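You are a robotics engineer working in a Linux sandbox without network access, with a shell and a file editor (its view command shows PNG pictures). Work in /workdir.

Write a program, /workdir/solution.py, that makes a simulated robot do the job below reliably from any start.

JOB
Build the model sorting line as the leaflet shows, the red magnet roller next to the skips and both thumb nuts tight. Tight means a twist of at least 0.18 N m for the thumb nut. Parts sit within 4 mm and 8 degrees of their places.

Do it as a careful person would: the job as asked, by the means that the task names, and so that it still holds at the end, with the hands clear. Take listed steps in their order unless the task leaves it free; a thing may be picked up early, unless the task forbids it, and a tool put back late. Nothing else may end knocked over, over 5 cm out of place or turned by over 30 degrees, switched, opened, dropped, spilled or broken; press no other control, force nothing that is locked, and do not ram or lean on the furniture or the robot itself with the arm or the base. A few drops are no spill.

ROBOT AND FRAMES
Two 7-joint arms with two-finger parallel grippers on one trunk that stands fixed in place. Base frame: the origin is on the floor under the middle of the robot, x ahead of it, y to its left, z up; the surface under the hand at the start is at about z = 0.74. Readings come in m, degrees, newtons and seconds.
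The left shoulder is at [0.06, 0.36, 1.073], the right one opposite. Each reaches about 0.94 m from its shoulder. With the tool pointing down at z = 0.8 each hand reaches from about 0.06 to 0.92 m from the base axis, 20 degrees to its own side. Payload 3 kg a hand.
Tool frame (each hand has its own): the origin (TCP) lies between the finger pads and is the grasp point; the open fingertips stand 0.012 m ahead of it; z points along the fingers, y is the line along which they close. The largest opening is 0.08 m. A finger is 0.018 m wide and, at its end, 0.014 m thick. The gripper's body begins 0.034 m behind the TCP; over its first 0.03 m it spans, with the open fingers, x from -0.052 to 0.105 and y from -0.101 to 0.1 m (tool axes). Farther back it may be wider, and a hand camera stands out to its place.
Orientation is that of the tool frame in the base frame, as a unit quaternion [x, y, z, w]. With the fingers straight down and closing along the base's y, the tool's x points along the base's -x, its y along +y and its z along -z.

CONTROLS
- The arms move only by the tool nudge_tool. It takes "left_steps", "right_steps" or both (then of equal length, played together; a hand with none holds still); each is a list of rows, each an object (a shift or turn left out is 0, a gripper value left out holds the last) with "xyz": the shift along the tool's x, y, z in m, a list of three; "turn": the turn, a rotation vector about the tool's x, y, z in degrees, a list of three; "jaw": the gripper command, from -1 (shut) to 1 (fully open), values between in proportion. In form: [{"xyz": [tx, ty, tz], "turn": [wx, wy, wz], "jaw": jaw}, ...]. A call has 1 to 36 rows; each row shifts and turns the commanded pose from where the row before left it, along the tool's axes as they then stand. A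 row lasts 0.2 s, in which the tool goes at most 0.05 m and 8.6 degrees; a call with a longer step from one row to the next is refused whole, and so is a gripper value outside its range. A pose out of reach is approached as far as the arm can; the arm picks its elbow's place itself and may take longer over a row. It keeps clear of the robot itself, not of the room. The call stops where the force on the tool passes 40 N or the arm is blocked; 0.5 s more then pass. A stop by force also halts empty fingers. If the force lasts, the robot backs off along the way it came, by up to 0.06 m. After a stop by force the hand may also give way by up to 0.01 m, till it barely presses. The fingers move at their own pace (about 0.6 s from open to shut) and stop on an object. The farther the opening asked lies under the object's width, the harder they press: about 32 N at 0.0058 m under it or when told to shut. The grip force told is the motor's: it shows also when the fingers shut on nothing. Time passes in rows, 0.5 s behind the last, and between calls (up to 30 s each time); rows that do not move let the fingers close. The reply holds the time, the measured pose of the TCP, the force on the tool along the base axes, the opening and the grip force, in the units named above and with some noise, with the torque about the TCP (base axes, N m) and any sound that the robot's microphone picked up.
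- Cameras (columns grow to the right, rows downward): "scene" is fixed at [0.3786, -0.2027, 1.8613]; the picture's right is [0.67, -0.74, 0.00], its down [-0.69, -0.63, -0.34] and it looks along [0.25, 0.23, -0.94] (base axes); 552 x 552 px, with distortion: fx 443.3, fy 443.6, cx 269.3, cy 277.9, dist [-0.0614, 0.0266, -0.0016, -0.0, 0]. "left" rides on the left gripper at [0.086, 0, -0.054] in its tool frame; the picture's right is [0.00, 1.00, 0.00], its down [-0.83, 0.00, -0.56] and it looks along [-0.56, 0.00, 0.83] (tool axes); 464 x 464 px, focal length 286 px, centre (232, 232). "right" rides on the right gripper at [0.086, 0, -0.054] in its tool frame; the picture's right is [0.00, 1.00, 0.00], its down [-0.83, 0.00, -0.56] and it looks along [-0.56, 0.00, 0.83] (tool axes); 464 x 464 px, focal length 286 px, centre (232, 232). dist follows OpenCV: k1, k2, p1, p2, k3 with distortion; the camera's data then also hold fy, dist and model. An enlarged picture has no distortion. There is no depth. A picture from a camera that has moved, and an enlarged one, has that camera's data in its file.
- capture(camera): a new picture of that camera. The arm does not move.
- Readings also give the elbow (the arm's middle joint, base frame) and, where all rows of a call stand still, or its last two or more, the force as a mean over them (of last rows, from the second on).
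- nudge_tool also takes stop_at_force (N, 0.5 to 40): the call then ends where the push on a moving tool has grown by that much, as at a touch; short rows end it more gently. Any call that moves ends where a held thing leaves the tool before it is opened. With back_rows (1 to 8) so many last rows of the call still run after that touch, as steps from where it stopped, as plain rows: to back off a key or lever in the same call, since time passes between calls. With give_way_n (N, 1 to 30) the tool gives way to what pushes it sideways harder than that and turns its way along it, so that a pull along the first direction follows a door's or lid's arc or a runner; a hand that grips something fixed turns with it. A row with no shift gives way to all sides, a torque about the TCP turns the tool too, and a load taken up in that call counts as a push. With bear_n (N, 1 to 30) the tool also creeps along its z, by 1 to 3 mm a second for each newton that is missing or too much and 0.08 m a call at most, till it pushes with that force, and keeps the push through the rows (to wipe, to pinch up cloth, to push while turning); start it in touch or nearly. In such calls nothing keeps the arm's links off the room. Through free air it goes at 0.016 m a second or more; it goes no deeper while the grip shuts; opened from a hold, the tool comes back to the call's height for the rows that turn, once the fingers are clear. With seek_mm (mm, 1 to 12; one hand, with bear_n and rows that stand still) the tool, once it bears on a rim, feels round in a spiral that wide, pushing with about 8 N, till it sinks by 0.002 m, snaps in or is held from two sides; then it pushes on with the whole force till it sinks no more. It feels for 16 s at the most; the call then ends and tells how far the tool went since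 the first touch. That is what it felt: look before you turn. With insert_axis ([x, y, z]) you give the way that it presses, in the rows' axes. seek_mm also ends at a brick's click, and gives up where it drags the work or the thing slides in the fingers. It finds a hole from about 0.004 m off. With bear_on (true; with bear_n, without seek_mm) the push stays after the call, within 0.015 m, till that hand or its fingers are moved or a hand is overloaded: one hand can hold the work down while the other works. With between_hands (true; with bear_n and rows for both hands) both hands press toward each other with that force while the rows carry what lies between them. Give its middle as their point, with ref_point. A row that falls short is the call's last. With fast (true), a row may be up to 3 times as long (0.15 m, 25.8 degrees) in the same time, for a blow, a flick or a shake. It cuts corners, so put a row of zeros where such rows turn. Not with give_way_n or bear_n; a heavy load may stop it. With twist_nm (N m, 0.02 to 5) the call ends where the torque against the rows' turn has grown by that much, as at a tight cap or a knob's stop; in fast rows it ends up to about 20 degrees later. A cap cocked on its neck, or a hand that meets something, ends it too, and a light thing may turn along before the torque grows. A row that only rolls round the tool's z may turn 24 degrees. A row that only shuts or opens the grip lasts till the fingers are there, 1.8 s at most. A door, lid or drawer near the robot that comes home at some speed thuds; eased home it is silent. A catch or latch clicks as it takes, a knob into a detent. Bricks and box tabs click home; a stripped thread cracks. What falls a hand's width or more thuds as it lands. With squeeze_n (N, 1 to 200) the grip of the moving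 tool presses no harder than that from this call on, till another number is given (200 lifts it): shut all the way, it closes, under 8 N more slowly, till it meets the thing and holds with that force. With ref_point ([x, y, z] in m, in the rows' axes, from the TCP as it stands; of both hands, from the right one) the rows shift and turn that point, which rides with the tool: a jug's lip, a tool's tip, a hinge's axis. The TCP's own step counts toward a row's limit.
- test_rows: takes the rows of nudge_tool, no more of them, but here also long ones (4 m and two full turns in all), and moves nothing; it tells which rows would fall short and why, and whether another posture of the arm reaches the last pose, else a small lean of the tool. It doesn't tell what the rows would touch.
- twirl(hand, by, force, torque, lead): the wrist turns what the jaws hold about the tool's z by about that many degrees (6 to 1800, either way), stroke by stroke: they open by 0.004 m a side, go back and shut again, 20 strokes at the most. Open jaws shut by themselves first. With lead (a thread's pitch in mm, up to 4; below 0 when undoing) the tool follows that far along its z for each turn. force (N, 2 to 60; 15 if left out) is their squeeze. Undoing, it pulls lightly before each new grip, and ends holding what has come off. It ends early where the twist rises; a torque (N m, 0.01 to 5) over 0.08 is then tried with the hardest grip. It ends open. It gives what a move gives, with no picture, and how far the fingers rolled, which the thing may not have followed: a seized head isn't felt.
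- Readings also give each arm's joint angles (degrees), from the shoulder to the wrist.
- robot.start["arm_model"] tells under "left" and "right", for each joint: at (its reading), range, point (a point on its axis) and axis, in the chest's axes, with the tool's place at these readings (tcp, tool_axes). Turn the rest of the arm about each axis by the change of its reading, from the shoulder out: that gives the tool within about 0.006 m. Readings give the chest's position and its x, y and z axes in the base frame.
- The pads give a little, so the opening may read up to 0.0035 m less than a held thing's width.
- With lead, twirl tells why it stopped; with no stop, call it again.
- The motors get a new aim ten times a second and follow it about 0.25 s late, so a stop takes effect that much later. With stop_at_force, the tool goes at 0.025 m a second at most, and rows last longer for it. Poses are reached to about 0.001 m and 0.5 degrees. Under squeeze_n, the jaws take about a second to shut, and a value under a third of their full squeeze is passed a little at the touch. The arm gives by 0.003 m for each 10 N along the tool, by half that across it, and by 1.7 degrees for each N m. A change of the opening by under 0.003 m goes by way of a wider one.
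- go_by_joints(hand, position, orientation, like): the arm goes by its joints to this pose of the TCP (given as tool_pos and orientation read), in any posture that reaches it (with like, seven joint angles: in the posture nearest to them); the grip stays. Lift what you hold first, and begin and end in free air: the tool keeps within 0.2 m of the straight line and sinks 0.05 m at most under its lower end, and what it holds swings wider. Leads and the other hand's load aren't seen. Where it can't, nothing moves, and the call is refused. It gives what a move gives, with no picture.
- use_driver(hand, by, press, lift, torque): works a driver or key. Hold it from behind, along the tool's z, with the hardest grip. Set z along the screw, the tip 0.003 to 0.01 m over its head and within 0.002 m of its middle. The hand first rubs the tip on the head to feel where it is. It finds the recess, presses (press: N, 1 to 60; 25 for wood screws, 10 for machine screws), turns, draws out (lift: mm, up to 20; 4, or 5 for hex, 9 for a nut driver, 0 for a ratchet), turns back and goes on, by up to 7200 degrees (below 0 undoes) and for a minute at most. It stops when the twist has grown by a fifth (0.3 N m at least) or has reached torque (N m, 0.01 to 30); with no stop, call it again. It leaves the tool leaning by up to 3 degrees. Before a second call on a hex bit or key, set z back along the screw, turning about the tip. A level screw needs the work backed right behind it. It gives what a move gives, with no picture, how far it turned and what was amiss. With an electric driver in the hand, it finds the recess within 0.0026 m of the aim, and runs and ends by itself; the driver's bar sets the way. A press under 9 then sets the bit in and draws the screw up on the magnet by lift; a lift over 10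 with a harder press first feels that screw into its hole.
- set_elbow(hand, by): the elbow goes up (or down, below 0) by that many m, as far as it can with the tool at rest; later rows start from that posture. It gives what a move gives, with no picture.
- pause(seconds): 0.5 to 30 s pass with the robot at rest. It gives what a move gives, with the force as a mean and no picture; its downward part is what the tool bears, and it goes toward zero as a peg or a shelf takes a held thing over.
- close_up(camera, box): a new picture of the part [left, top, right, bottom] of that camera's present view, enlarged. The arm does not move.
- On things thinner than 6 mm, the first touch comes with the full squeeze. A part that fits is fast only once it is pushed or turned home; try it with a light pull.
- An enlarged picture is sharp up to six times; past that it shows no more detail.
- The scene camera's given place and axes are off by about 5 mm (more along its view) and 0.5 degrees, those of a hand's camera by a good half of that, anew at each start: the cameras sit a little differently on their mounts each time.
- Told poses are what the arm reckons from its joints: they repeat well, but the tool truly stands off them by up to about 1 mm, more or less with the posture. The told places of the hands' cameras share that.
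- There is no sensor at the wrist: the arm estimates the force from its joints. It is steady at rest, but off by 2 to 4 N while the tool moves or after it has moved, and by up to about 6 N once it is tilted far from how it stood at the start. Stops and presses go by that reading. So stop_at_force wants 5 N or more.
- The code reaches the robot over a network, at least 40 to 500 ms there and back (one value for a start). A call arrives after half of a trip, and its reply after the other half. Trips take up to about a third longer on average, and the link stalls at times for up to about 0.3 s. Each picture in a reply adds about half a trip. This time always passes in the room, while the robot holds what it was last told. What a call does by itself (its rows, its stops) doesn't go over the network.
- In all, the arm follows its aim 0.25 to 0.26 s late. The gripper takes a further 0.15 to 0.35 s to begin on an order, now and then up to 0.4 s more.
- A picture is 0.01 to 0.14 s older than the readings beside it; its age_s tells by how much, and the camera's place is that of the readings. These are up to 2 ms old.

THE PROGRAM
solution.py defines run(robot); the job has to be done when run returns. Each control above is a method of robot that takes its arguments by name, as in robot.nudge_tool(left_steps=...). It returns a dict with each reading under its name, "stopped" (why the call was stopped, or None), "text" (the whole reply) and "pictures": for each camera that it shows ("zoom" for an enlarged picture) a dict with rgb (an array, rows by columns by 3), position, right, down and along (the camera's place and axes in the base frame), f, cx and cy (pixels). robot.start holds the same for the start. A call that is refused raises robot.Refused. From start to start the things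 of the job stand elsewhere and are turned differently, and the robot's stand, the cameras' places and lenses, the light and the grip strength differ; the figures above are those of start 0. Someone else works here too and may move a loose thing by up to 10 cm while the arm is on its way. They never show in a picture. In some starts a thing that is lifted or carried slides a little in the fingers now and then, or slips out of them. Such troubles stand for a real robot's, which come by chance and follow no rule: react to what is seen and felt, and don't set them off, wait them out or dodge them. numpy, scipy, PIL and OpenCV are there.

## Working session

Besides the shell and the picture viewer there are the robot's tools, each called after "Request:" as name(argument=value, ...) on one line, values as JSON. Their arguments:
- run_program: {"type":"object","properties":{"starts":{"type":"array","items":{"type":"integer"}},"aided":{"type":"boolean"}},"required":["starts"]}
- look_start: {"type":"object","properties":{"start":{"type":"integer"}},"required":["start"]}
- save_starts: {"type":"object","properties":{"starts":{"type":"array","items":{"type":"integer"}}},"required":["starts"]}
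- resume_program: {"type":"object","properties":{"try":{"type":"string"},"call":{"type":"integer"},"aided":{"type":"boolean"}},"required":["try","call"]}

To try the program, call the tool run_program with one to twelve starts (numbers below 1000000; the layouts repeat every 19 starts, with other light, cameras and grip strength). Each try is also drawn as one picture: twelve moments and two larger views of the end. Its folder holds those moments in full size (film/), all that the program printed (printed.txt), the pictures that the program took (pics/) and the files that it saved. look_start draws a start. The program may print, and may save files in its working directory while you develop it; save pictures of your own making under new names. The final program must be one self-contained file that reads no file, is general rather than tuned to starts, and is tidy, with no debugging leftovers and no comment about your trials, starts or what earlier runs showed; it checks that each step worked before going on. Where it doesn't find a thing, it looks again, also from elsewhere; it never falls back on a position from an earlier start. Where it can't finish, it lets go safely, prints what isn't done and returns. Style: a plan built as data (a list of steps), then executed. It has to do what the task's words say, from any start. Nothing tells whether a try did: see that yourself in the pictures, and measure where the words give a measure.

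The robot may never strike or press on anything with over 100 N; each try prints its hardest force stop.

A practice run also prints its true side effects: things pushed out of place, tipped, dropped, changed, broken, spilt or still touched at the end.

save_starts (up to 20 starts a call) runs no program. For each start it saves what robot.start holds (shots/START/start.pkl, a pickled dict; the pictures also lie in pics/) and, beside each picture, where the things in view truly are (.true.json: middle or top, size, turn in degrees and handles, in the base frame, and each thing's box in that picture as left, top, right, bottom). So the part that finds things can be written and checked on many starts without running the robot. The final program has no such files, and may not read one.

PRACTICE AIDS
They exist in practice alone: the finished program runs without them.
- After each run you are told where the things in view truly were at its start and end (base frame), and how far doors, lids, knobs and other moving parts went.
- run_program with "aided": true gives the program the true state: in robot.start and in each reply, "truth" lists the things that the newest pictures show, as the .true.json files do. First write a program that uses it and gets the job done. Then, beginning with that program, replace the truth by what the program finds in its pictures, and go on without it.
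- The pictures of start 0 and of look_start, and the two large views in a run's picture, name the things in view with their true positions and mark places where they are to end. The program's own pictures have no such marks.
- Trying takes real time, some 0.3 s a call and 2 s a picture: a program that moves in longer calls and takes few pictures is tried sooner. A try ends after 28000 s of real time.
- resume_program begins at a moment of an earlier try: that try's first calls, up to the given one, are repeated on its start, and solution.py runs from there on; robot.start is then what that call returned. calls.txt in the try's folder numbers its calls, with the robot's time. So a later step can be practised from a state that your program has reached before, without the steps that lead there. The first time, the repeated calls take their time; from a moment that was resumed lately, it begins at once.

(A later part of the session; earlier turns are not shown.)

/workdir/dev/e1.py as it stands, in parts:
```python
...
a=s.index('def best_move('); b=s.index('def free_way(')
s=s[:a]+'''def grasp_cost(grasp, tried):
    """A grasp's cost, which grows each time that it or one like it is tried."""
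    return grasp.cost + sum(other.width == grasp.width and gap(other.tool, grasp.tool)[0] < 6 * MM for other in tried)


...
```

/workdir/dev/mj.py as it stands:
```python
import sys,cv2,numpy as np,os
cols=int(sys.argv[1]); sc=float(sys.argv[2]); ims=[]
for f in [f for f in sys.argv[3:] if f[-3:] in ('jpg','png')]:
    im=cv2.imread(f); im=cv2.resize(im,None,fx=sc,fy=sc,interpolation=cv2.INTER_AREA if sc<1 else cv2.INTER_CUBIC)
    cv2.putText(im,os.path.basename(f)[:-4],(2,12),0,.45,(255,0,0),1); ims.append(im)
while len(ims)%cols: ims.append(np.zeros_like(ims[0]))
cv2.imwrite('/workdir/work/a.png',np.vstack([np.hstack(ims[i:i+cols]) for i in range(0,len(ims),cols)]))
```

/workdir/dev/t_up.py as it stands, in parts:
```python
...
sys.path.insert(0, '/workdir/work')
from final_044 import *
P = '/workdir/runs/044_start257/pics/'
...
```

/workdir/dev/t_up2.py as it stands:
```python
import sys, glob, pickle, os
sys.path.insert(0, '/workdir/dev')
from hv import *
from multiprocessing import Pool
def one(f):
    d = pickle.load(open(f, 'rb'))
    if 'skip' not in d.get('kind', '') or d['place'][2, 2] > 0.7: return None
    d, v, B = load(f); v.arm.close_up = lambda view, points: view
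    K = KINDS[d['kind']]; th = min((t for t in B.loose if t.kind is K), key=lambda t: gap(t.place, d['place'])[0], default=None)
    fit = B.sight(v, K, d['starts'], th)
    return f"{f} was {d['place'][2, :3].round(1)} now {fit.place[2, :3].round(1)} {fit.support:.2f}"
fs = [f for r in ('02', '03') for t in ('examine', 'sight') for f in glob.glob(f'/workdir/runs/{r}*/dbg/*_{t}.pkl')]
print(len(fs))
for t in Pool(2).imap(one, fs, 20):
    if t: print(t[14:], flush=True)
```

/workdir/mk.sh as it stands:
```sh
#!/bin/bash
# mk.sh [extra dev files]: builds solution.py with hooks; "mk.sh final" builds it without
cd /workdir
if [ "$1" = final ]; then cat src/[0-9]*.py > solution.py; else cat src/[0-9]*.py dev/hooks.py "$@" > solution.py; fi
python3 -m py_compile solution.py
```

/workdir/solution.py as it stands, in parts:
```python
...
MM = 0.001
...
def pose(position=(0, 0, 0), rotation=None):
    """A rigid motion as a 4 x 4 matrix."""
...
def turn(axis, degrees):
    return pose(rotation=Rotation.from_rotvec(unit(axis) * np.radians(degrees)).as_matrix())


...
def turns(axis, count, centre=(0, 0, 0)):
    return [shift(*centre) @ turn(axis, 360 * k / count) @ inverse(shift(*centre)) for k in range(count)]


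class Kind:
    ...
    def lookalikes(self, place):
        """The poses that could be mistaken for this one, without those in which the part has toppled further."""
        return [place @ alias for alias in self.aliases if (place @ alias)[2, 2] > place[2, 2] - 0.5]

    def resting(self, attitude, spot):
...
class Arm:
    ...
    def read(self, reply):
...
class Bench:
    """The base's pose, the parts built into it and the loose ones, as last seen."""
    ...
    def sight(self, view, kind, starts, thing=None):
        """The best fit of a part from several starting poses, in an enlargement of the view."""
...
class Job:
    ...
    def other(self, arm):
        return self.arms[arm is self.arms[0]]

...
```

```bash
cd /workdir && python3 - <<'EOF'
import glob
def sub(old, new):
    hits = [f for f in glob.glob('src/[0-9]*.py') if old in open(f).read()]
    assert len(hits) == 1 and open(hits[0]).read().count(old) == 1, (old, hits)
    s = open(hits[0]).read(); open(hits[0], 'w').write(s.replace(old, new))
sub("""        \"\"\"The poses that could be mistaken for this one, without those in which the part has toppled further.\"\"\"
        return [place @ alias for alias in self.aliases if (place @ alias)[2, 2] > place[2, 2] - 0.5]
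""", """        \"\"\"The poses that could be mistaken for this one, in which the part is tilted as much or stands upright.\"\"\"
        others = [place @ alias for alias in self.aliases]
        return [other for other in others if abs(other[2, 2] - place[2, 2]) < 0.3 or other[2, 2] > 0.9]
""")
EOF
./mk.sh final; cp solution.py work/final_046.py; awk 'length>120' solution.py | wc -l
timeout 100 python3 dev/t_up2.py | grep -v start124
sed -i 's/from final_044/from final_046/' dev/t_up.py; cat >> dev/t_up.py <<'EOF'
    B = Bench(); B.in_sight = lambda *a: []; v.arm.close_up = lambda view, points: view
    print('    from lying ->', [B.sight(v, K, [best.place @ roll]).place[2, 2].round(1) for roll in turns(X, 4, c / MM)])
EOF
python3 dev/t_up.py
python3 - <<'EOF'
import sys; sys.path.insert(0,'/workdir/work')
import final_044 as a, final_046 as b, numpy as np
from scipy.spatial.transform import Rotation as R
for ka, kb in zip(a.KIT, b.KIT):
    same = True
    for i in range(300):
        p = b.turn(b.Z, i * 7.3) @ b.turn(b.X, (i % 9 - 4) * 3) if 'skip' in ka.name else b.pose((0, 0, 0), R.random(random_state=i).as_matrix())
        x, y = [p @ al for al in ka.aliases], kb.lookalikes(p)
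        same &= len(x) == len(y) and all(np.allclose(u, v) for u, v in zip(x, y))
    print(ka.name, same, end='; ')
EOF
```

```text
0
2422
034_start137/dbg/035_82_examine.pkl was [ 0.  0. -1.] now [-0. -0.  1.] 0.77
031_start130/dbg/070_226_examine.pkl was [1. 0. 0.] now [ 1. -0. -0.] 0.98
038_start194/dbg/077_230_examine.pkl was [-0.  0. -1.] now [-0. -0.  1.] 0.80
038_start174/dbg/112_389_examine.pkl was [ 0.9  0.4 -0.3] now [ 0.9 -0.3 -0.4] 0.05
038_start174/dbg/113_392_examine.pkl was [ 0.9  0.4 -0.3] now [ 0.9 -0.4 -0.3] 0.21
033_start137/dbg/032_72_examine.pkl was [ 0.  0. -1.] now [-0.  0.  1.] 0.85
038_start188/dbg/074_233_examine.pkl was [-0.  1.  0.] now [ 0.  1. -0.] 0.97
031_start122/dbg/074_227_examine.pkl was [ 0. -0. -1.] now [ 0.  0. -1.] 1.00
031_start120/dbg/080_243_examine.pkl was [-0.  1. -0.] now [0. 1. 0.] 0.78
038_start176/dbg/050_156_examine.pkl was [-0.  1. -0.] now [-0.  1. -0.] 0.75
038_start176/dbg/049_153_examine.pkl was [-0.  1.  0.] now [-0.  1. -0.] 0.67
049_zoom ['49/0.63', '30/0.63', '27/0.61', '-42/0.39']
    from lying -> [np.float64(1.0), np.float64(1.0), np.float64(-1.0), np.float64(1.0)]
257_zoom ['76/0.60', '48/0.61', '6/0.51', '57/0.63']
    from lying -> [np.float64(1.0), np.float64(1.0), np.float64(1.0), np.float64(1.0)]
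258_zoom ['171/0.73', '51/0.62', '4/0.51', '58/0.64']
    from lying -> [np.float64(1.0), np.float64(1.0), np.float64(1.0), np.float64(1.0)]
261_zoom ['238/0.83', '20/0.53', '92/0.72', '114/0.77']
    from lying -> [np.float64(1.0), np.float64(1.0), np.float64(1.0), np.float64(1.0)]
311_zoom ['243/0.83', '141/0.84', '134/0.82', '84/0.62']
    from lying -> [np.float64(1.0), np.float64(1.0), np.float64(1.0), np.float64(1.0)]
314_zoom ['259/0.85', '166/0.90', '138/0.83', '84/0.62']
    from lying -> [np.float64(1.0), np.float64(1.0), np.float64(1.0), np.float64(1.0)]
360_zoom ['247/0.85', '49/0.63', '163/0.90', '56/0.64']
    from lying -> [np.float64(1.0), np.float64(1.0), np.float64(1.0), np.float64(1.0)]
418_zoom ['228/0.82', '34/0.58', '169/0.92', '44/0.61']
    from lying -> [np.float64(1.0), np.float64(1.0), np.float64(1.0), np.float64(1.0)]
side frame True; black roller True; red magnet roller True; yellow skip True; green skip True; feed chute True; pillar True; camera bridge True; thumb nut True; 
```

Request:
run_program(starts=[285,287,288,292,294,295,296,298,300,302])

```text
start 285: the program ran to its end; ended at 1051 s after 447 calls; force stops 0; side effects: none; picture: runs/046_start285/film.png
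truly, at the start (base frame, m): side frame middle [0.722, 0.325, 0.779], turned -90.0 degrees; pillar middle [0.765, -0.26, 0.79], turned -90.0 degrees; green skip middle [0.68, -0.193, 0.768], turned 91.0 degrees; side frame middle [0.778, 0.325, 0.779], turned -90.0 degrees; pillar middle [0.765, -0.32, 0.79], turned -90.0 degrees; yellow skip middle [0.647, -0.358, 0.768], turned -176.0 degrees; roller middle [0.625, 0.404, 0.762], turned -90.0 degrees; roller middle [0.625, 0.324, 0.762], turned -90.0 degrees; roller middle [0.625, 0.284, 0.762], turned -90.0 degrees; roller middle [0.625, 0.244, 0.762], turned -90.0 degrees; magnet roller middle [0.625, 0.364, 0.762], turned -90.0 degrees; feed chute middle [0.758, 0.041, 0.798], turned 164.0 degrees; camera bridge middle [0.824, -0.392, 0.756], turned 5.0 degrees; thumb nut middle [0.574, -0.193, 0.756], turned 26.0 degrees; thumb nut middle [0.499, -0.28, 0.749], turned 27.0 degrees; orange t-shirt middle [0.604, 0.607, 0.77], its own corners (two of the hem, then the upper outer ends) [[0.636, 0.618, 0.748], [0.61, 0.625, 0.741], [0.546, 0.693, 0.741], [0.631, 0.507, 0.742]], the middle of its top edge [0.56, 0.59, 0.742], 22% lying open
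truly, at the end (base frame, m): side frame middle [0.634, 0.04, 0.782], turned -90.0 degrees; pillar middle [0.656, 0.057, 0.806], turned -82.0 degrees; green skip middle [0.568, -0.093, 0.774], turned 90.0 degrees; side frame middle [0.566, 0.04, 0.782], turned 90.0 degrees; pillar middle [0.544, 0.057, 0.806], turned -81.0 degrees; yellow skip middle [0.634, -0.093, 0.774], turned -90.0 degrees; roller middle [0.6, 0.003, 0.802], turned -91.0 degrees; roller middle [0.599, 0.112, 0.802], turned -89.0 degrees; roller middle [0.601, 0.076, 0.802], turned -90.0 degrees; roller middle [0.601, 0.039, 0.802], turned -90.0 degrees; magnet roller middle [0.599, -0.032, 0.802], turned -90.0 degrees; feed chute middle [0.6, 0.16, 0.804], turned -90.0 degrees; camera bridge middle [0.6, 0.058, 0.859], turned -90.0 degrees; thumb nut middle [0.656, 0.057, 0.865], turned 24.0 degrees; thumb nut middle [0.544, 0.057, 0.865], turned -5.0 degrees; orange t-shirt middle [0.604, 0.607, 0.77], its own corners (two of the hem, then the upper outer ends) [[0.636, 0.618, 0.748], [0.61, 0.625, 0.741], [0.546, 0.693, 0.741], [0.631, 0.507, 0.742]], the middle of its top edge [0.56, 0.59, 0.742], 22% lying open
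Setback: the thumb nut slipped out of the fingers

start 287: the program ran to its end; ended at 1033 s after 448 calls; force stops 0; side effects: none; picture: runs/046_start287/film.png
truly, at the start (base frame, m): side frame middle [0.772, 0.275, 0.779], turned -90.0 degrees; pillar middle [0.815, -0.31, 0.79], turned -90.0 degrees; green skip middle [0.73, -0.235, 0.768], turned -90.0 degrees; side frame middle [0.828, 0.275, 0.779], turned -90.0 degrees; pillar middle [0.815, -0.37, 0.79], turned -90.0 degrees; yellow skip middle [0.708, -0.31, 0.768], turned -61.0 degrees; roller middle [0.675, 0.355, 0.762], turned -90.0 degrees; roller middle [0.675, 0.275, 0.762], turned -90.0 degrees; roller middle [0.675, 0.235, 0.762], turned -90.0 degrees; roller middle [0.675, 0.195, 0.762], turned -90.0 degrees; magnet roller middle [0.675, 0.315, 0.762], turned -90.0 degrees; feed chute middle [0.905, -0.325, 0.79], turned -85.0 degrees; camera bridge middle [0.601, -0.386, 0.764], turned -95.0 degrees; thumb nut middle [0.561, -0.214, 0.756], turned -144.0 degrees; thumb nut middle [0.613, -0.333, 0.756], turned 58.0 degrees; sorting line base middle [0.65, -0.017, 0.809], turned -90.0 degrees
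truly, at the end (base frame, m): side frame middle [0.615, -0.011, 0.782], turned -90.0 degrees; pillar middle [0.593, 0.006, 0.806], turned -86.0 degrees; green skip middle [0.617, -0.144, 0.774], turned -90.0 degrees; side frame middle [0.684, -0.011, 0.782], turned -90.0 degrees; pillar middle [0.706, 0.007, 0.806], turned -81.0 degrees; yellow skip middle [0.682, -0.143, 0.774], turned -90.0 degrees; roller middle [0.65, -0.047, 0.802], turned -90.0 degrees; roller middle [0.65, 0.061, 0.802], turned -90.0 degrees; roller middle [0.65, 0.025, 0.802], turned -90.0 degrees; roller middle [0.65, -0.011, 0.802], turned -89.0 degrees; magnet roller middle [0.65, -0.083, 0.802], turned -90.0 degrees; feed chute middle [0.649, 0.109, 0.804], turned -90.0 degrees; camera bridge middle [0.65, 0.007, 0.859], turned -90.0 degrees; thumb nut middle [0.705, 0.007, 0.865], turned 177.0 degrees; thumb nut middle [0.593, 0.007, 0.865], turned 27.0 degrees; orange t-shirt middle [0.654, 0.557, 0.77], its own corners (two of the hem, then the upper outer ends) [[0.686, 0.568, 0.748], [0.66, 0.575, 0.741], [0.596, 0.643, 0.741], [0.681, 0.457, 0.742]], the middle of its top edge [0.61, 0.54, 0.742], 22% lying open
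Setback: the pillar was in the way

start 288: the program ran to its end; ended at 1081 s after 442 calls; force stops 0; side effects: none; picture: runs/046_start288/film.png
truly, at the start (base frame, m): side frame middle [0.722, 0.325, 0.779], turned -90.0 degrees; pillar middle [0.765, -0.26, 0.79], turned -90.0 degrees; green skip middle [0.721, -0.109, 0.768], turned -155.0 degrees; side frame middle [0.778, 0.325, 0.779], turned -90.0 degrees; pillar middle [0.765, -0.32, 0.79], turned -90.0 degrees; yellow skip middle [0.662, -0.206, 0.768], turned 50.0 degrees; roller middle [0.625, 0.404, 0.762], turned -90.0 degrees; roller middle [0.625, 0.324, 0.762], turned -90.0 degrees; roller middle [0.625, 0.284, 0.762], turned -90.0 degrees; roller middle [0.625, 0.244, 0.762], turned -90.0 degrees; magnet roller middle [0.625, 0.364, 0.762], turned -90.0 degrees; feed chute middle [0.761, -0.387, 0.79], turned -98.0 degrees; camera bridge middle [0.496, -0.203, 0.757], turned 150.0 degrees; thumb nut middle [0.6, -0.185, 0.756], turned -90.0 degrees; thumb nut middle [0.6, -0.255, 0.756], turned -90.0 degrees; orange t-shirt middle [0.604, 0.607, 0.77], its own corners (two of the hem, then the upper outer ends) [[0.636, 0.618, 0.748], [0.61, 0.625, 0.741], [0.546, 0.693, 0.741], [0.631, 0.507, 0.742]], the middle of its top edge [0.56, 0.59, 0.742], 22% lying open
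truly, at the end (base frame, m): side frame middle [0.566, 0.038, 0.782], turned -90.0 degrees; pillar middle [0.544, 0.056, 0.806], turned -81.0 degrees; green skip middle [0.567, -0.094, 0.774], turned -90.0 degrees; side frame middle [0.634, 0.038, 0.782], turned -90.0 degrees; pillar middle [0.656, 0.057, 0.806], turned -72.0 degrees; yellow skip middle [0.633, -0.093, 0.774], turned 90.0 degrees; roller middle [0.6, 0.001, 0.802], turned -90.0 degrees; roller middle [0.6, 0.11, 0.802], turned -90.0 degrees; roller middle [0.602, 0.073, 0.802], turned -90.0 degrees; roller middle [0.601, 0.037, 0.802], turned -90.0 degrees; magnet roller middle [0.599, -0.034, 0.802], turned -90.0 degrees; feed chute middle [0.6, 0.158, 0.804], turned -90.0 degrees; camera bridge middle [0.6, 0.057, 0.859], turned 90.0 degrees; thumb nut middle [0.544, 0.056, 0.865], turned -95.0 degrees; thumb nut middle [0.656, 0.057, 0.865], turned -137.0 degrees; orange t-shirt middle [0.604, 0.607, 0.77], its own corners (two of the hem, then the upper outer ends) [[0.636, 0.618, 0.748], [0.61, 0.625, 0.741], [0.546, 0.693, 0.741], [0.631, 0.507, 0.742]], the middle of its top edge [0.56, 0.59, 0.742], 22% lying open
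Setback: the camera bridge slipped out of the fingers

start 292: the program ran to its end; ended at 1022 s after 430 calls; force stops 0; side effects: none; picture: runs/046_start292/film.png
truly, at the start (base frame, m): side frame middle [0.722, 0.325, 0.779], turned -90.0 degrees; pillar middle [0.765, -0.26, 0.79], turned -90.0 degrees; green skip middle [0.68, -0.185, 0.768], turned -90.0 degrees; side frame middle [0.778, 0.325, 0.779], turned -90.0 degrees; pillar middle [0.765, -0.32, 0.79], turned -90.0 degrees; yellow skip middle [0.665, -0.261, 0.768], turned 46.0 degrees; roller middle [0.625, 0.404, 0.762], turned -90.0 degrees; roller middle [0.625, 0.324, 0.762], turned -90.0 degrees; roller middle [0.625, 0.284, 0.762], turned -90.0 degrees; roller middle [0.625, 0.244, 0.762], turned -90.0 degrees; magnet roller middle [0.625, 0.364, 0.762], turned -90.0 degrees; feed chute middle [0.729, -0.091, 0.798], turned -31.0 degrees; camera bridge middle [0.802, -0.409, 0.755], turned -112.0 degrees; thumb nut middle [0.517, -0.161, 0.756], turned 97.0 degrees; thumb nut middle [0.514, -0.281, 0.756], turned -87.0 degrees; orange t-shirt middle [0.604, 0.607, 0.77], its own corners (two of the hem, then the upper outer ends) [[0.636, 0.618, 0.748], [0.61, 0.625, 0.741], [0.546, 0.693, 0.741], [0.631, 0.507, 0.742]], the middle of its top edge [0.56, 0.59, 0.742], 22% lying open
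truly, at the end (base frame, m): side frame middle [0.565, 0.038, 0.782], turned -90.0 degrees; pillar middle [0.655, 0.057, 0.806], turned -80.0 degrees; green skip middle [0.566, -0.094, 0.774], turned -90.0 degrees; side frame middle [0.633, 0.038, 0.782], turned -90.0 degrees; pillar middle [0.544, 0.057, 0.806], turned -64.0 degrees; yellow skip middle [0.632, -0.093, 0.774], turned 90.0 degrees; roller middle [0.599, 0.002, 0.802], turned -91.0 degrees; roller middle [0.599, 0.111, 0.802], turned -90.0 degrees; roller middle [0.6, 0.074, 0.802], turned -90.0 degrees; roller middle [0.6, 0.038, 0.802], turned -90.0 degrees; magnet roller middle [0.6, -0.033, 0.802], turned -90.0 degrees; feed chute middle [0.599, 0.159, 0.804], turned -90.0 degrees; camera bridge middle [0.6, 0.056, 0.859], turned -90.0 degrees; thumb nut middle [0.543, 0.057, 0.865], turned 50.0 degrees; thumb nut middle [0.655, 0.057, 0.865], turned -131.0 degrees; orange t-shirt middle [0.604, 0.607, 0.77], its own corners (two of the hem, then the upper outer ends) [[0.636, 0.618, 0.748], [0.61, 0.625, 0.741], [0.546, 0.693, 0.741], [0.631, 0.507, 0.742]], the middle of its top edge [0.56, 0.59, 0.742], 22% lying open

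start 294: the program ran to its end; ended at 1033 s after 429 calls; force stops 0; side effects: none; picture: runs/046_start294/film.png
truly, at the start (base frame, m): side frame middle [0.772, 0.325, 0.779], turned -90.0 degrees; pillar middle [0.815, -0.26, 0.79], turned -90.0 degrees; green skip middle [0.712, -0.186, 0.768], turned -112.0 degrees; side frame middle [0.828, 0.325, 0.779], turned -90.0 degrees; pillar middle [0.815, -0.32, 0.79], turned -90.0 degrees; yellow skip middle [0.73, -0.26, 0.768], turned -90.0 degrees; roller middle [0.675, 0.404, 0.762], turned -90.0 degrees; roller middle [0.675, 0.324, 0.762], turned -90.0 degrees; roller middle [0.675, 0.284, 0.762], turned -90.0 degrees; roller middle [0.675, 0.244, 0.762], turned -90.0 degrees; magnet roller middle [0.675, 0.364, 0.762], turned -90.0 degrees; feed chute middle [0.903, -0.263, 0.79], turned 121.0 degrees; camera bridge middle [0.695, -0.327, 0.767], turned -90.0 degrees; thumb nut middle [0.585, -0.156, 0.756], turned 61.0 degrees; thumb nut middle [0.574, -0.212, 0.756], turned 159.0 degrees; sorting line base middle [0.65, 0.033, 0.809], turned -90.0 degrees
truly, at the end (base frame, m): side frame middle [0.684, 0.039, 0.782], turned -90.0 degrees; pillar middle [0.706, 0.058, 0.806], turned -73.0 degrees; green skip middle [0.618, -0.093, 0.774], turned -90.0 degrees; side frame middle [0.616, 0.039, 0.782], turned 90.0 degrees; pillar middle [0.593, 0.057, 0.806], turned -82.0 degrees; yellow skip middle [0.683, -0.092, 0.774], turned -89.0 degrees; roller middle [0.65, 0.002, 0.802], turned -90.0 degrees; roller middle [0.649, 0.11, 0.802], turned -89.0 degrees; roller middle [0.651, 0.074, 0.802], turned -90.0 degrees; roller middle [0.65, 0.038, 0.802], turned -90.0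 degrees; magnet roller middle [0.65, -0.033, 0.802], turned -90.0 degrees; feed chute middle [0.649, 0.159, 0.804], turned -90.0 degrees; camera bridge middle [0.649, 0.058, 0.859], turned -90.0 degrees; thumb nut middle [0.594, 0.057, 0.865], turned -10.0 degrees; thumb nut middle [0.706, 0.057, 0.865], turned 114.0 degrees; orange t-shirt middle [0.654, 0.607, 0.77], its own corners (two of the hem, then the upper outer ends) [[0.686, 0.618, 0.748], [0.66, 0.625, 0.741], [0.596, 0.693, 0.741], [0.681, 0.507, 0.742]], the middle of its top edge [0.61, 0.59, 0.742], 22% lying open

start 295: the program ran to its end; ended at 1071 s after 458 calls; force stops 0; side effects: none; picture: runs/046_start295/film.png
truly, at the start (base frame, m): side frame middle [0.722, 0.325, 0.779], turned -90.0 degrees; pillar middle [0.765, -0.26, 0.79], turned -90.0 degrees; green skip middle [0.741, -0.082, 0.768], turned -74.0 degrees; side frame middle [0.778, 0.325, 0.779], turned -90.0 degrees; pillar middle [0.765, -0.32, 0.79], turned -90.0 degrees; yellow skip middle [0.667, -0.251, 0.768], turned 95.0 degrees; roller middle [0.625, 0.405, 0.762], turned -90.0 degrees; roller middle [0.625, 0.325, 0.762], turned -90.0 degrees; roller middle [0.625, 0.285, 0.762], turned -90.0 degrees; roller middle [0.625, 0.245, 0.762], turned -90.0 degrees; magnet roller middle [0.625, 0.365, 0.762], turned -90.0 degrees; feed chute middle [0.453, -0.234, 0.764], turned 178.0 degrees; camera bridge middle [0.533, -0.324, 0.763], turned 68.0 degrees; thumb nut middle [0.645, -0.199, 0.756], turned 178.0 degrees; thumb nut middle [0.6, -0.255, 0.756], turned -90.0 degrees; sorting line base middle [0.6, 0.033, 0.809], turned -90.0 degrees
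truly, at the end (base frame, m): side frame middle [0.634, 0.039, 0.782], turned -90.0 degrees; pillar middle [0.656, 0.058, 0.806], turned -82.0 degrees; green skip middle [0.567, -0.094, 0.774], turned -90.0 degrees; side frame middle [0.566, 0.039, 0.782], turned 90.0 degrees; pillar middle [0.544, 0.058, 0.806], turned -83.0 degrees; yellow skip middle [0.634, -0.093, 0.774], turned 90.0 degrees; roller middle [0.6, 0.004, 0.802], turned -90.0 degrees; roller middle [0.6, 0.039, 0.802], turned -90.0 degrees; roller middle [0.6, 0.111, 0.802], turned -90.0 degrees; roller middle [0.601, 0.074, 0.802], turned -90.0 degrees; magnet roller middle [0.6, -0.033, 0.802], turned -90.0 degrees; feed chute middle [0.6, 0.159, 0.804], turned -90.0 degrees; camera bridge middle [0.599, 0.057, 0.859], turned 90.0 degrees; thumb nut middle [0.544, 0.057, 0.865], turned 115.0 degrees; thumb nut middle [0.656, 0.057, 0.865], turned -126.0 degrees; orange t-shirt middle [0.604, 0.607, 0.77], its own corners (two of the hem, then the upper outer ends) [[0.636, 0.618, 0.748], [0.61, 0.625, 0.741], [0.545, 0.693, 0.741], [0.631, 0.507, 0.742]], the middle of its top edge [0.56, 0.59, 0.742], 22% lying open
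Setback: no feed chute can be taken as it was seen to lie
Setback: the feed chute could not go in as it was held

start 296: the program crashed; ended at 143 s after 76 calls; force stops 0; side effects: none; picture: runs/046_start296/film.png
truly, at the start (base frame, m): side frame middle [0.822, 0.225, 0.779], turned -90.0 degrees; pillar middle [0.865, -0.36, 0.79], turned -90.0 degrees; green skip middle [0.78, -0.285, 0.768], turned -90.0 degrees; side frame middle [0.878, 0.225, 0.779], turned -90.0 degrees; pillar middle [0.865, -0.42, 0.79], turned -90.0 degrees; yellow skip middle [0.768, -0.371, 0.768], turned -161.0 degrees; roller middle [0.725, 0.305, 0.762], turned -90.0 degrees; roller middle [0.725, 0.225, 0.762], turned -90.0 degrees; roller middle [0.725, 0.185, 0.762], turned -90.0 degrees; roller middle [0.725, 0.145, 0.762], turned -90.0 degrees; magnet roller middle [0.725, 0.265, 0.762], turned -90.0 degrees; feed chute middle [0.835, -0.148, 0.798], turned -63.0 degrees; camera bridge middle [0.913, -0.502, 0.756], turned 63.0 degrees; thumb nut middle [0.63, -0.279, 0.756], turned 28.0 degrees; thumb nut middle [0.6, -0.351, 0.751], turned -62.0 degrees; orange t-shirt middle [0.704, 0.507, 0.77], its own corners (two of the hem, then the upper outer ends) [[0.736, 0.518, 0.748], [0.71, 0.525, 0.741], [0.646, 0.593, 0.741], [0.731, 0.407, 0.742]], the middle of its top edge [0.66, 0.49, 0.742], 22% lying open
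truly, at the end (base frame, m): side frame middle [0.734, -0.059, 0.782], turned -90.0 degrees; pillar middle [0.865, -0.36, 0.79], turned -90.0 degrees; green skip middle [0.78, -0.285, 0.768], turned -90.0 degrees; side frame middle [0.878, 0.225, 0.779], turned -90.0 degrees; pillar middle [0.865, -0.42, 0.79], turned -90.0 degrees; yellow skip middle [0.768, -0.371, 0.768], turned -161.0 degrees; roller middle [0.725, 0.305, 0.762], turned -90.0 degrees; roller middle [0.725, 0.225, 0.762], turned -90.0 degrees; roller middle [0.725, 0.185, 0.762], turned -90.0 degrees; roller middle [0.725, 0.145, 0.762], turned -90.0 degrees; magnet roller middle [0.725, 0.265, 0.762], turned -90.0 degrees; feed chute middle [0.835, -0.148, 0.798], turned -63.0 degrees; camera bridge middle [0.913, -0.502, 0.756], turned 63.0 degrees; thumb nut middle [0.63, -0.279, 0.756], turned 28.0 degrees; thumb nut middle [0.6, -0.351, 0.751], turned -62.0 degrees; recycling station waste flap middle [0.166, 0.558, 0.768], turned to -0.0 degrees (shut 0.0, open 70.0)
truly, parts that move: recycling station waste flap turns from 0 (shut) to 70 (open) degrees: -0 at the start, -0 to -0 on the way, -0 at the end
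Setback: there is no room to take the side frame
Setback: no side frame can be taken as it was seen to lie
Setback: there is no room to take the side frame
Traceback (most recent call last):
  File "solution.py", line 2047, in run
    job.work()
    ~~~~~~~~^^
  File "solution.py", line 2010, in work
    getattr(self, step.action)(step)
    ~~~~~~~~~~~~~~~~~~~~~~~~~~^^^^^^
  File "solution.py", line 1964, in fit
    self.take(self.choose(step))
              ~~~~~~~~~~~^^^^^^
  File "solution.py", line 1803, in choose
    elif not any(map(self.drag, things)) and not any(self.make_room(other, step) for other in near):
             ~~~^^^^^^^^^^^^^^^^^^^^^^^^
  File "solution.py", line 1821, in drag
    plan = best_drag(self.arms, self.bench, thing)
  File "solution.py", line 1493, in best_drag
    spot[2] = skin[np.linalg.norm((skin - spot)[:, :2], axis=1) < 12 * MM, 2].max()
              ~~~~~~~~~~~~~~~~~~~~~~~~~~~~~~~~~~~~~~~~~~~~~~~~~~~~~~~~~~~~~~~~~~~^^
ValueError: zero-size array to reduction operation maximum which has no identity

start 298: the program ran to its end; ended at 1020 s after 442 calls; force stops 0; side effects: none; picture: runs/046_start298/film.png
truly, at the start (base frame, m): side frame middle [0.772, 0.225, 0.779], turned -90.0 degrees; pillar middle [0.815, -0.36, 0.79], turned -90.0 degrees; green skip middle [0.73, -0.285, 0.768], turned -90.0 degrees; side frame middle [0.828, 0.225, 0.779], turned -90.0 degrees; pillar middle [0.815, -0.42, 0.79], turned -90.0 degrees; yellow skip middle [0.704, -0.351, 0.768], turned -7.0 degrees; roller middle [0.675, 0.304, 0.762], turned -90.0 degrees; roller middle [0.675, 0.224, 0.762], turned -90.0 degrees; roller middle [0.675, 0.184, 0.762], turned -90.0 degrees; roller middle [0.675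, 0.144, 0.762], turned -90.0 degrees; magnet roller middle [0.675, 0.264, 0.762], turned -90.0 degrees; feed chute middle [0.828, -0.186, 0.798], turned -98.0 degrees; camera bridge middle [0.879, -0.422, 0.756], turned 10.0 degrees; thumb nut middle [0.551, -0.265, 0.749], turned -79.0 degrees; thumb nut middle [0.551, -0.368, 0.749], turned 9.0 degrees; sorting line base middle [0.65, -0.067, 0.809], turned -90.0 degrees
truly, at the end (base frame, m): side frame middle [0.615, -0.061, 0.782], turned -90.0 degrees; pillar middle [0.594, -0.043, 0.806], turned -66.0 degrees; green skip middle [0.616, -0.194, 0.774], turned 90.0 degrees; side frame middle [0.683, -0.061, 0.782], turned -90.0 degrees; pillar middle [0.706, -0.043, 0.806], turned -75.0 degrees; yellow skip middle [0.682, -0.194, 0.774], turned 90.0 degrees; roller middle [0.649, -0.097, 0.802], turned -90.0 degrees; roller middle [0.649, 0.011, 0.802], turned -90.0 degrees; roller middle [0.65, -0.025, 0.802], turned -90.0 degrees; roller middle [0.65, -0.062, 0.802], turned -90.0 degrees; magnet roller middle [0.65, -0.133, 0.802], turned -90.0 degrees; feed chute middle [0.649, 0.059, 0.804], turned -90.0 degrees; camera bridge middle [0.65, -0.044, 0.859], turned 90.0 degrees; thumb nut middle [0.705, -0.043, 0.865], turned -124.0 degrees; thumb nut middle [0.593, -0.043, 0.865], turned -6.0 degrees; orange t-shirt middle [0.654, 0.507, 0.77], its own corners (two of the hem, then the upper outer ends) [[0.686, 0.518, 0.748], [0.66, 0.525, 0.741], [0.596, 0.593, 0.741], [0.681, 0.407, 0.742]], the middle of its top edge [0.61, 0.49, 0.742], 22% lying open
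Setback: no red magnet roller can be taken as it was seen to lie
Setback: the fingers met something on their way down

start 300: the program ran to its end; ended at 1269 s after 448 calls; force stops 0; side effects: none; picture: runs/046_start300/film.png
truly, at the start (base frame, m): side frame middle [0.722, 0.375, 0.779], turned -90.0 degrees; pillar middle [0.765, -0.21, 0.79], turned -90.0 degrees; green skip middle [0.68, -0.135, 0.768], turned -90.0 degrees; side frame middle [0.778, 0.375, 0.779], turned -90.0 degrees; pillar middle [0.765, -0.27, 0.79], turned -90.0 degrees; yellow skip middle [0.701, -0.231, 0.768], turned -16.0 degrees; roller middle [0.625, 0.454, 0.762], turned -90.0 degrees; roller middle [0.625, 0.374, 0.762], turned -90.0 degrees; roller middle [0.625, 0.334, 0.762], turned -90.0 degrees; roller middle [0.625, 0.294, 0.762], turned -90.0 degrees; magnet roller middle [0.625, 0.414, 0.762], turned -90.0 degrees; feed chute middle [0.859, -0.224, 0.79], turned -118.0 degrees; camera bridge middle [0.811, -0.347, 0.755], turned 121.0 degrees; thumb nut middle [0.6, -0.135, 0.756], turned -90.0 degrees; thumb nut middle [0.542, -0.234, 0.756], turned 14.0 degrees; sorting line base middle [0.6, 0.083, 0.809], turned -90.0 degrees
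truly, at the end (base frame, m): side frame middle [0.566, 0.087, 0.782], turned -90.0 degrees; pillar middle [0.544, 0.106, 0.806], turned -81.0 degrees; green skip middle [0.567, -0.045, 0.774], turned -90.0 degrees; side frame middle [0.633, 0.088, 0.782], turned -90.0 degrees; pillar middle [0.655, 0.106, 0.806], turned -70.0 degrees; yellow skip middle [0.633, -0.044, 0.774], turned 89.0 degrees; roller middle [0.6, 0.051, 0.802], turned -90.0 degrees; roller middle [0.599, 0.16, 0.802], turned -90.0 degrees; roller middle [0.6, 0.123, 0.802], turned -90.0 degrees; roller middle [0.6, 0.087, 0.802], turned -90.0 degrees; magnet roller middle [0.599, 0.015, 0.802], turned -90.0 degrees; feed chute middle [0.599, 0.208, 0.804], turned -90.0 degrees; camera bridge middle [0.6, 0.105, 0.859], turned 90.0 degrees; thumb nut middle [0.544, 0.106, 0.865], turned -93.0 degrees; thumb nut middle [0.656, 0.106, 0.865], turned -4.0 degrees; orange t-shirt middle [0.604, 0.657, 0.77], its own corners (two of the hem, then the upper outer ends) [[0.636, 0.668, 0.748], [0.61, 0.675, 0.741], [0.546, 0.743, 0.741], [0.631, 0.557, 0.742]], the middle of its top edge [0.56, 0.64, 0.742], 22% lying open
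Setback: the fingers met something on their way down
Setback: the yellow skip is not where it was

start 302: the program ran to its end; ended at 1001 s after 432 calls; force stops 0; side effects: none; picture: runs/046_start302/film.png
truly, at the start (base frame, m): side frame middle [0.772, 0.225, 0.779], turned -90.0 degrees; pillar middle [0.815, -0.36, 0.79], turned -90.0 degrees; green skip middle [0.714, -0.291, 0.768], turned -135.0 degrees; side frame middle [0.828, 0.225, 0.779], turned -90.0 degrees; pillar middle [0.815, -0.42, 0.79], turned -90.0 degrees; yellow skip middle [0.73, -0.36, 0.768], turned -90.0 degrees; roller middle [0.675, 0.305, 0.762], turned -90.0 degrees; roller middle [0.675, 0.225, 0.762], turned -90.0 degrees; roller middle [0.675, 0.185, 0.762], turned -90.0 degrees; roller middle [0.675, 0.145, 0.762], turned -90.0 degrees; magnet roller middle [0.675, 0.265, 0.762], turned -90.0 degrees; feed chute middle [0.775, -0.089, 0.798], turned -98.0 degrees; camera bridge middle [0.899, -0.456, 0.755], turned -44.0 degrees; thumb nut middle [0.567, -0.26, 0.756], turned 35.0 degrees; thumb nut middle [0.601, -0.344, 0.756], turned -23.0 degrees; sorting line base middle [0.65, -0.067, 0.809], turned -90.0 degrees
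truly, at the end (base frame, m): side frame middle [0.683, -0.061, 0.782], turned -90.0 degrees; pillar middle [0.705, -0.043, 0.806], turned -83.0 degrees; green skip middle [0.617, -0.193, 0.774], turned -90.0 degrees; side frame middle [0.615, -0.061, 0.782], turned -90.0 degrees; pillar middle [0.593, -0.043, 0.806], turned -58.0 degrees; yellow skip middle [0.683, -0.193, 0.774], turned -90.0 degrees; roller middle [0.649, -0.097, 0.802], turned -90.0 degrees; roller middle [0.648, 0.011, 0.802], turned -90.0 degrees; roller middle [0.649, -0.025, 0.802], turned -90.0 degrees; roller middle [0.649, -0.061, 0.802], turned -90.0 degrees; magnet roller middle [0.649, -0.133, 0.802], turned -90.0 degrees; feed chute middle [0.649, 0.059, 0.804], turned -90.0 degrees; camera bridge middle [0.649, -0.043, 0.859], turned -90.0 degrees; thumb nut middle [0.593, -0.043, 0.865], turned -4.0 degrees; thumb nut middle [0.705, -0.043, 0.865], turned -33.0 degrees; orange t-shirt middle [0.654, 0.507, 0.77], its own corners (two of the hem, then the upper outer ends) [[0.686, 0.518, 0.748], [0.66, 0.525, 0.741], [0.596, 0.593, 0.741], [0.681, 0.407, 0.742]], the middle of its top edge [0.61, 0.49, 0.742], 22% lying open
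```

```bash
cd /workdir; P=runs/046_start296/pics; ls $P | grep png | tr '\n' ' '; python3 dev/mj.py 5 0.72 $(ls $P/*.png | tail -15); sed -n 1470,1512p solution.py; sed -n 1075,1152p solution.py; sed -n 316,334p solution.py
```

```text
000_left.png 000_right.png 000_scene.png 004_right.png 006_right.png 007_zoom.png 009_zoom.png 010_zoom.png 011_zoom.png 016_left.png 017_zoom.png 018_zoom.png 019_zoom.png 020_zoom.png 024_left.png 026_left.png 027_zoom.png 029_zoom.png 030_zoom.png 031_zoom.png 032_zoom.png 033_zoom.png 034_zoom.png 036_zoom.png 040_right.png 041_zoom.png 043_zoom.png 044_zoom.png 045_zoom.png 046_zoom.png 047_zoom.png 048_zoom.png 051_right.png 052_zoom.png 057_left.png 058_zoom.png 067_left.png 068_zoom.png 071_left.png 072_zoom.png 073_zoom.png 082_left.png 083_zoom.png 086_left.png 088_left.png 091_left.png 094_left.png 095_zoom.png     return best


def best_drag(arms, bench, thing):
    """An arm, the pose of its shut fingertips on a loose part, and a step that draws it into the open; or None.

    A side frame that leans where there is no open ground is drawn by its raised edge onto what it leans on.
    """
    def merit(step, rise=4):
        place = lifted(thing.place, rise)
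        gaps = [others.clearance([(shape, pose(step * part) @ place)], 40 * MM) for part in (0.5, 1)]
        reach = max(arm.posture(pose(thing.middle + step) @ DOWN)[0] for arm in arms)
        return gaps[1] + 1.5 * min(0, reach - 30 * MM) if min(gaps) > 0 else -np.inf

    shape, others = thing.kind.shape, Obstacles(bench.standing(thing))
    skin = np.vstack([moved(thing.place, solid.skin) for solid in shape.solids])
    steps = [moved(turn(Z, yaw), X * mm * MM) for mm in (12, 25, 45) for yaw in range(0, 360, 30)]
    pulls = [(merit(step), step, -6) for step in steps]
    if thing.kind is FRAME and FRAME.off_rest(thing.place) > 10:
        uphill = unit(FRAME.upper_side(thing.place) * (-1, -1, 0)) * 45 * MM
        pulls.append((min(merit(uphill, 25), 10 * MM), uphill, 18))
    for _, step, ahead in sorted((pull for pull in pulls if pull[0] > -np.inf), key=lambda pull: -pull[0])[:16]:
        spot = thing.middle + unit(step) * ahead * MM
        spot[2] = skin[np.linalg.norm((skin - spot)[:, :2], axis=1) < 12 * MM, 2].max()
        tools = [(arm, pose(spot) @ turn(Y, -lean) @ turn(Z, yaw) @ DOWN @ shift(z=-12))
                 for arm, lean, yaw in itertools.product(arms, (0, 15, 30), range(0, 360, 30))]
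        for arm, tool in sorted(tools, key=lambda pair: pair[0].strain(pair[1]) + 10 * pair[1][2, 2]):
            way = [pose(step * part) @ lifted(tool, mm) for part in (0, 0.5, 1) for mm in (-4, 15, 40)]
            if all(arm.strain(at) < np.inf and others.clearance(gripper(at, 0), 3 * MM) > 2 * MM for at in way):
                return arm, tool, step
    return None


class Handover(NamedTuple):
    """How the part is to hang between the hands, the grasp that takes it over, and how wide each hand opens."""
    place: np.ndarray
    grasp: Grasp
    giver_opening: float
    taker_opening: float


def grasps_for(bench, arm, kind, seat):
    """The grasps with which an arm can set a part into a seat, each with its cost there."""
        return moved(self.place, self.kind.shape.centre)


class Built:
    """A part in its seat, which is a pose in the base's frame."""

    def __init__(self, kind, seat):
        self.kind, self.seat = kind, seat


class Bench:
    """The base's pose, the parts built into it and the loose ones, as last seen."""

    def __init__(self):
        self.base, self.first_base, self.leaflet = None, None, []
        self.built, self.loose, self.overhead = [], [], []
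        self.snags = []  # the tool poses at which a part was to be taken and could not be
        self.upset = False  # after a mishap, parts may be tilted and may lie on others
        self.elusive = None  # the kind that was not found lying, and may lean on something in any way

    def ground(self):
        return [(TABLE, self.base), (BOARD, self.base)]

    def standing(self, without=None):
        """All that is on or over the table, as placed shapes."""
        fixed = [] if self.base is None else [BASE, HOLDERS]
        items = [(shape, self.base) for shape in fixed if shape is not without] + self.leaflet + self.overhead
        items += [(part.kind.shape, self.base @ part.seat) for part in self.built]
        return items + [(thing.kind.shape, thing.place) for thing in self.loose if thing is not without]

    def in_sight(self, without=None):
        """Those of them that may hide a part from a camera."""
        doubted = [thing.place for thing in self.loose if thing.doubted]
        return [(shape, place) for shape, place in self.standing(without)
                if shape is not LEAFLET and not any(place is other for other in doubted)]

    def without(self, *things):
        """The bench as it would be with some parts gone."""
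        other = copy.copy(self)
        other.built = [part for part in self.built if part not in things]
        other.loose = [thing for thing in self.loose if thing not in things]
        return other

    def under(self, items):
        """The bench with a gripper over it."""
        other = copy.copy(self)
        other.overhead = items
        return other

    @contextlib.contextmanager
    def venture(self, tool):
        """Remembers a tool pose as a snag if the attempt to get there ends in a setback."""
        try:
            yield
        except Setback:
            self.snags.append(tool)
            raise

    def in_way(self, kind, place):
        """The loose parts that lie where a part is to come down."""
        way = Obstacles([(kind.shape, lifted(place, mm)) for mm in (0, 15, 30)])
        return [thing for thing in self.loose if way.clearance([(thing.kind.shape, thing.place)], MM) < MM]

    def floor_under(self, point):
        x, y, _ = moved(inverse(self.base), point) / MM
        return moved(self.base, np.array([x, y, floor_at(x, y)]) * MM)

    def spare_places(self, kind, up):
        """Poses with room all round, in which a part could be put down with one of its directions up."""
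        obstacles = Obstacles(self.standing())
        spots = [self.floor_under(moved(self.base, np.r_[spot, 0] * MM)) for spot in SPARE_SPOTS]
        spots.sort(key=lambda spot: -min([0.15] + [np.linalg.norm(thing.middle - spot) for thing in self.loose]))
        for spot, yaw in itertools.product(spots, range(0, 360, 90)):
            place = kind.resting(turn(Z, yaw) @ aligning(up, Z), spot)
            if obstacles.clearance([(kind.shape, place)], 25 * MM) >= 25 * MM:
                yield place

    def at_hand(self, kind):
# The kit's board holds the base between stops, so its holders have fixed places in that frame.
TABLE = Shape([box((-450, 450), (-800, 800), (TABLE_TOP - 30, TABLE_TOP))])
SLAB = Shape([box((-72, 72), (-155, 155), (BOARD_TOP, -RECESS / 2))])
SPECK = Shape([box((-1, 1), (-1, 1), (-1, 1))])
BOARD = Shape([box((-91, 210), (-393, 407), (TABLE_TOP, BOARD_TOP))])
HOLDERS = Shape(
    [box(xs, ys, (BOARD_TOP, top)) for xs, ys, top in (
        ((106, 195), (193, 391), -4), ((-12, -4), (190, 393), 0), ((54, 62), (190, 393), 0),
        ((134, 187), (-244, -191), -5), ((5, 15), (-383, -336), -7), ((75, 85), (-383, -336), -7),
        ((162, 168), (-296, -290), 5), ((162, 168), (-356, -350), 5))]
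    + [box((x * 50, x * 81), (y * 135, y * 164), (BOARD_TOP, -7)) for x in SIDES for y in SIDES])
LABEL = Shape([box((-83, -65), (284, 393), (BOARD_TOP, BOARD_TOP + 0.2))])

# The leaflet leans behind the board, somewhere along its far edge. Its shape takes in a margin before its foot.
LEAFLET_WIDTH, LEAFLET_MARGIN, LEAFLET_FACE = 420, 22, np.array([320, 0, 120]) * MM
LEAFLET = Shape([extruded([(228, TABLE_TOP), (228, -18), (262, 0), (385, 245), (440, TABLE_TOP)], 1,
                          [side * (LEAFLET_WIDTH / 2 + 12) for side in SIDES])])
```

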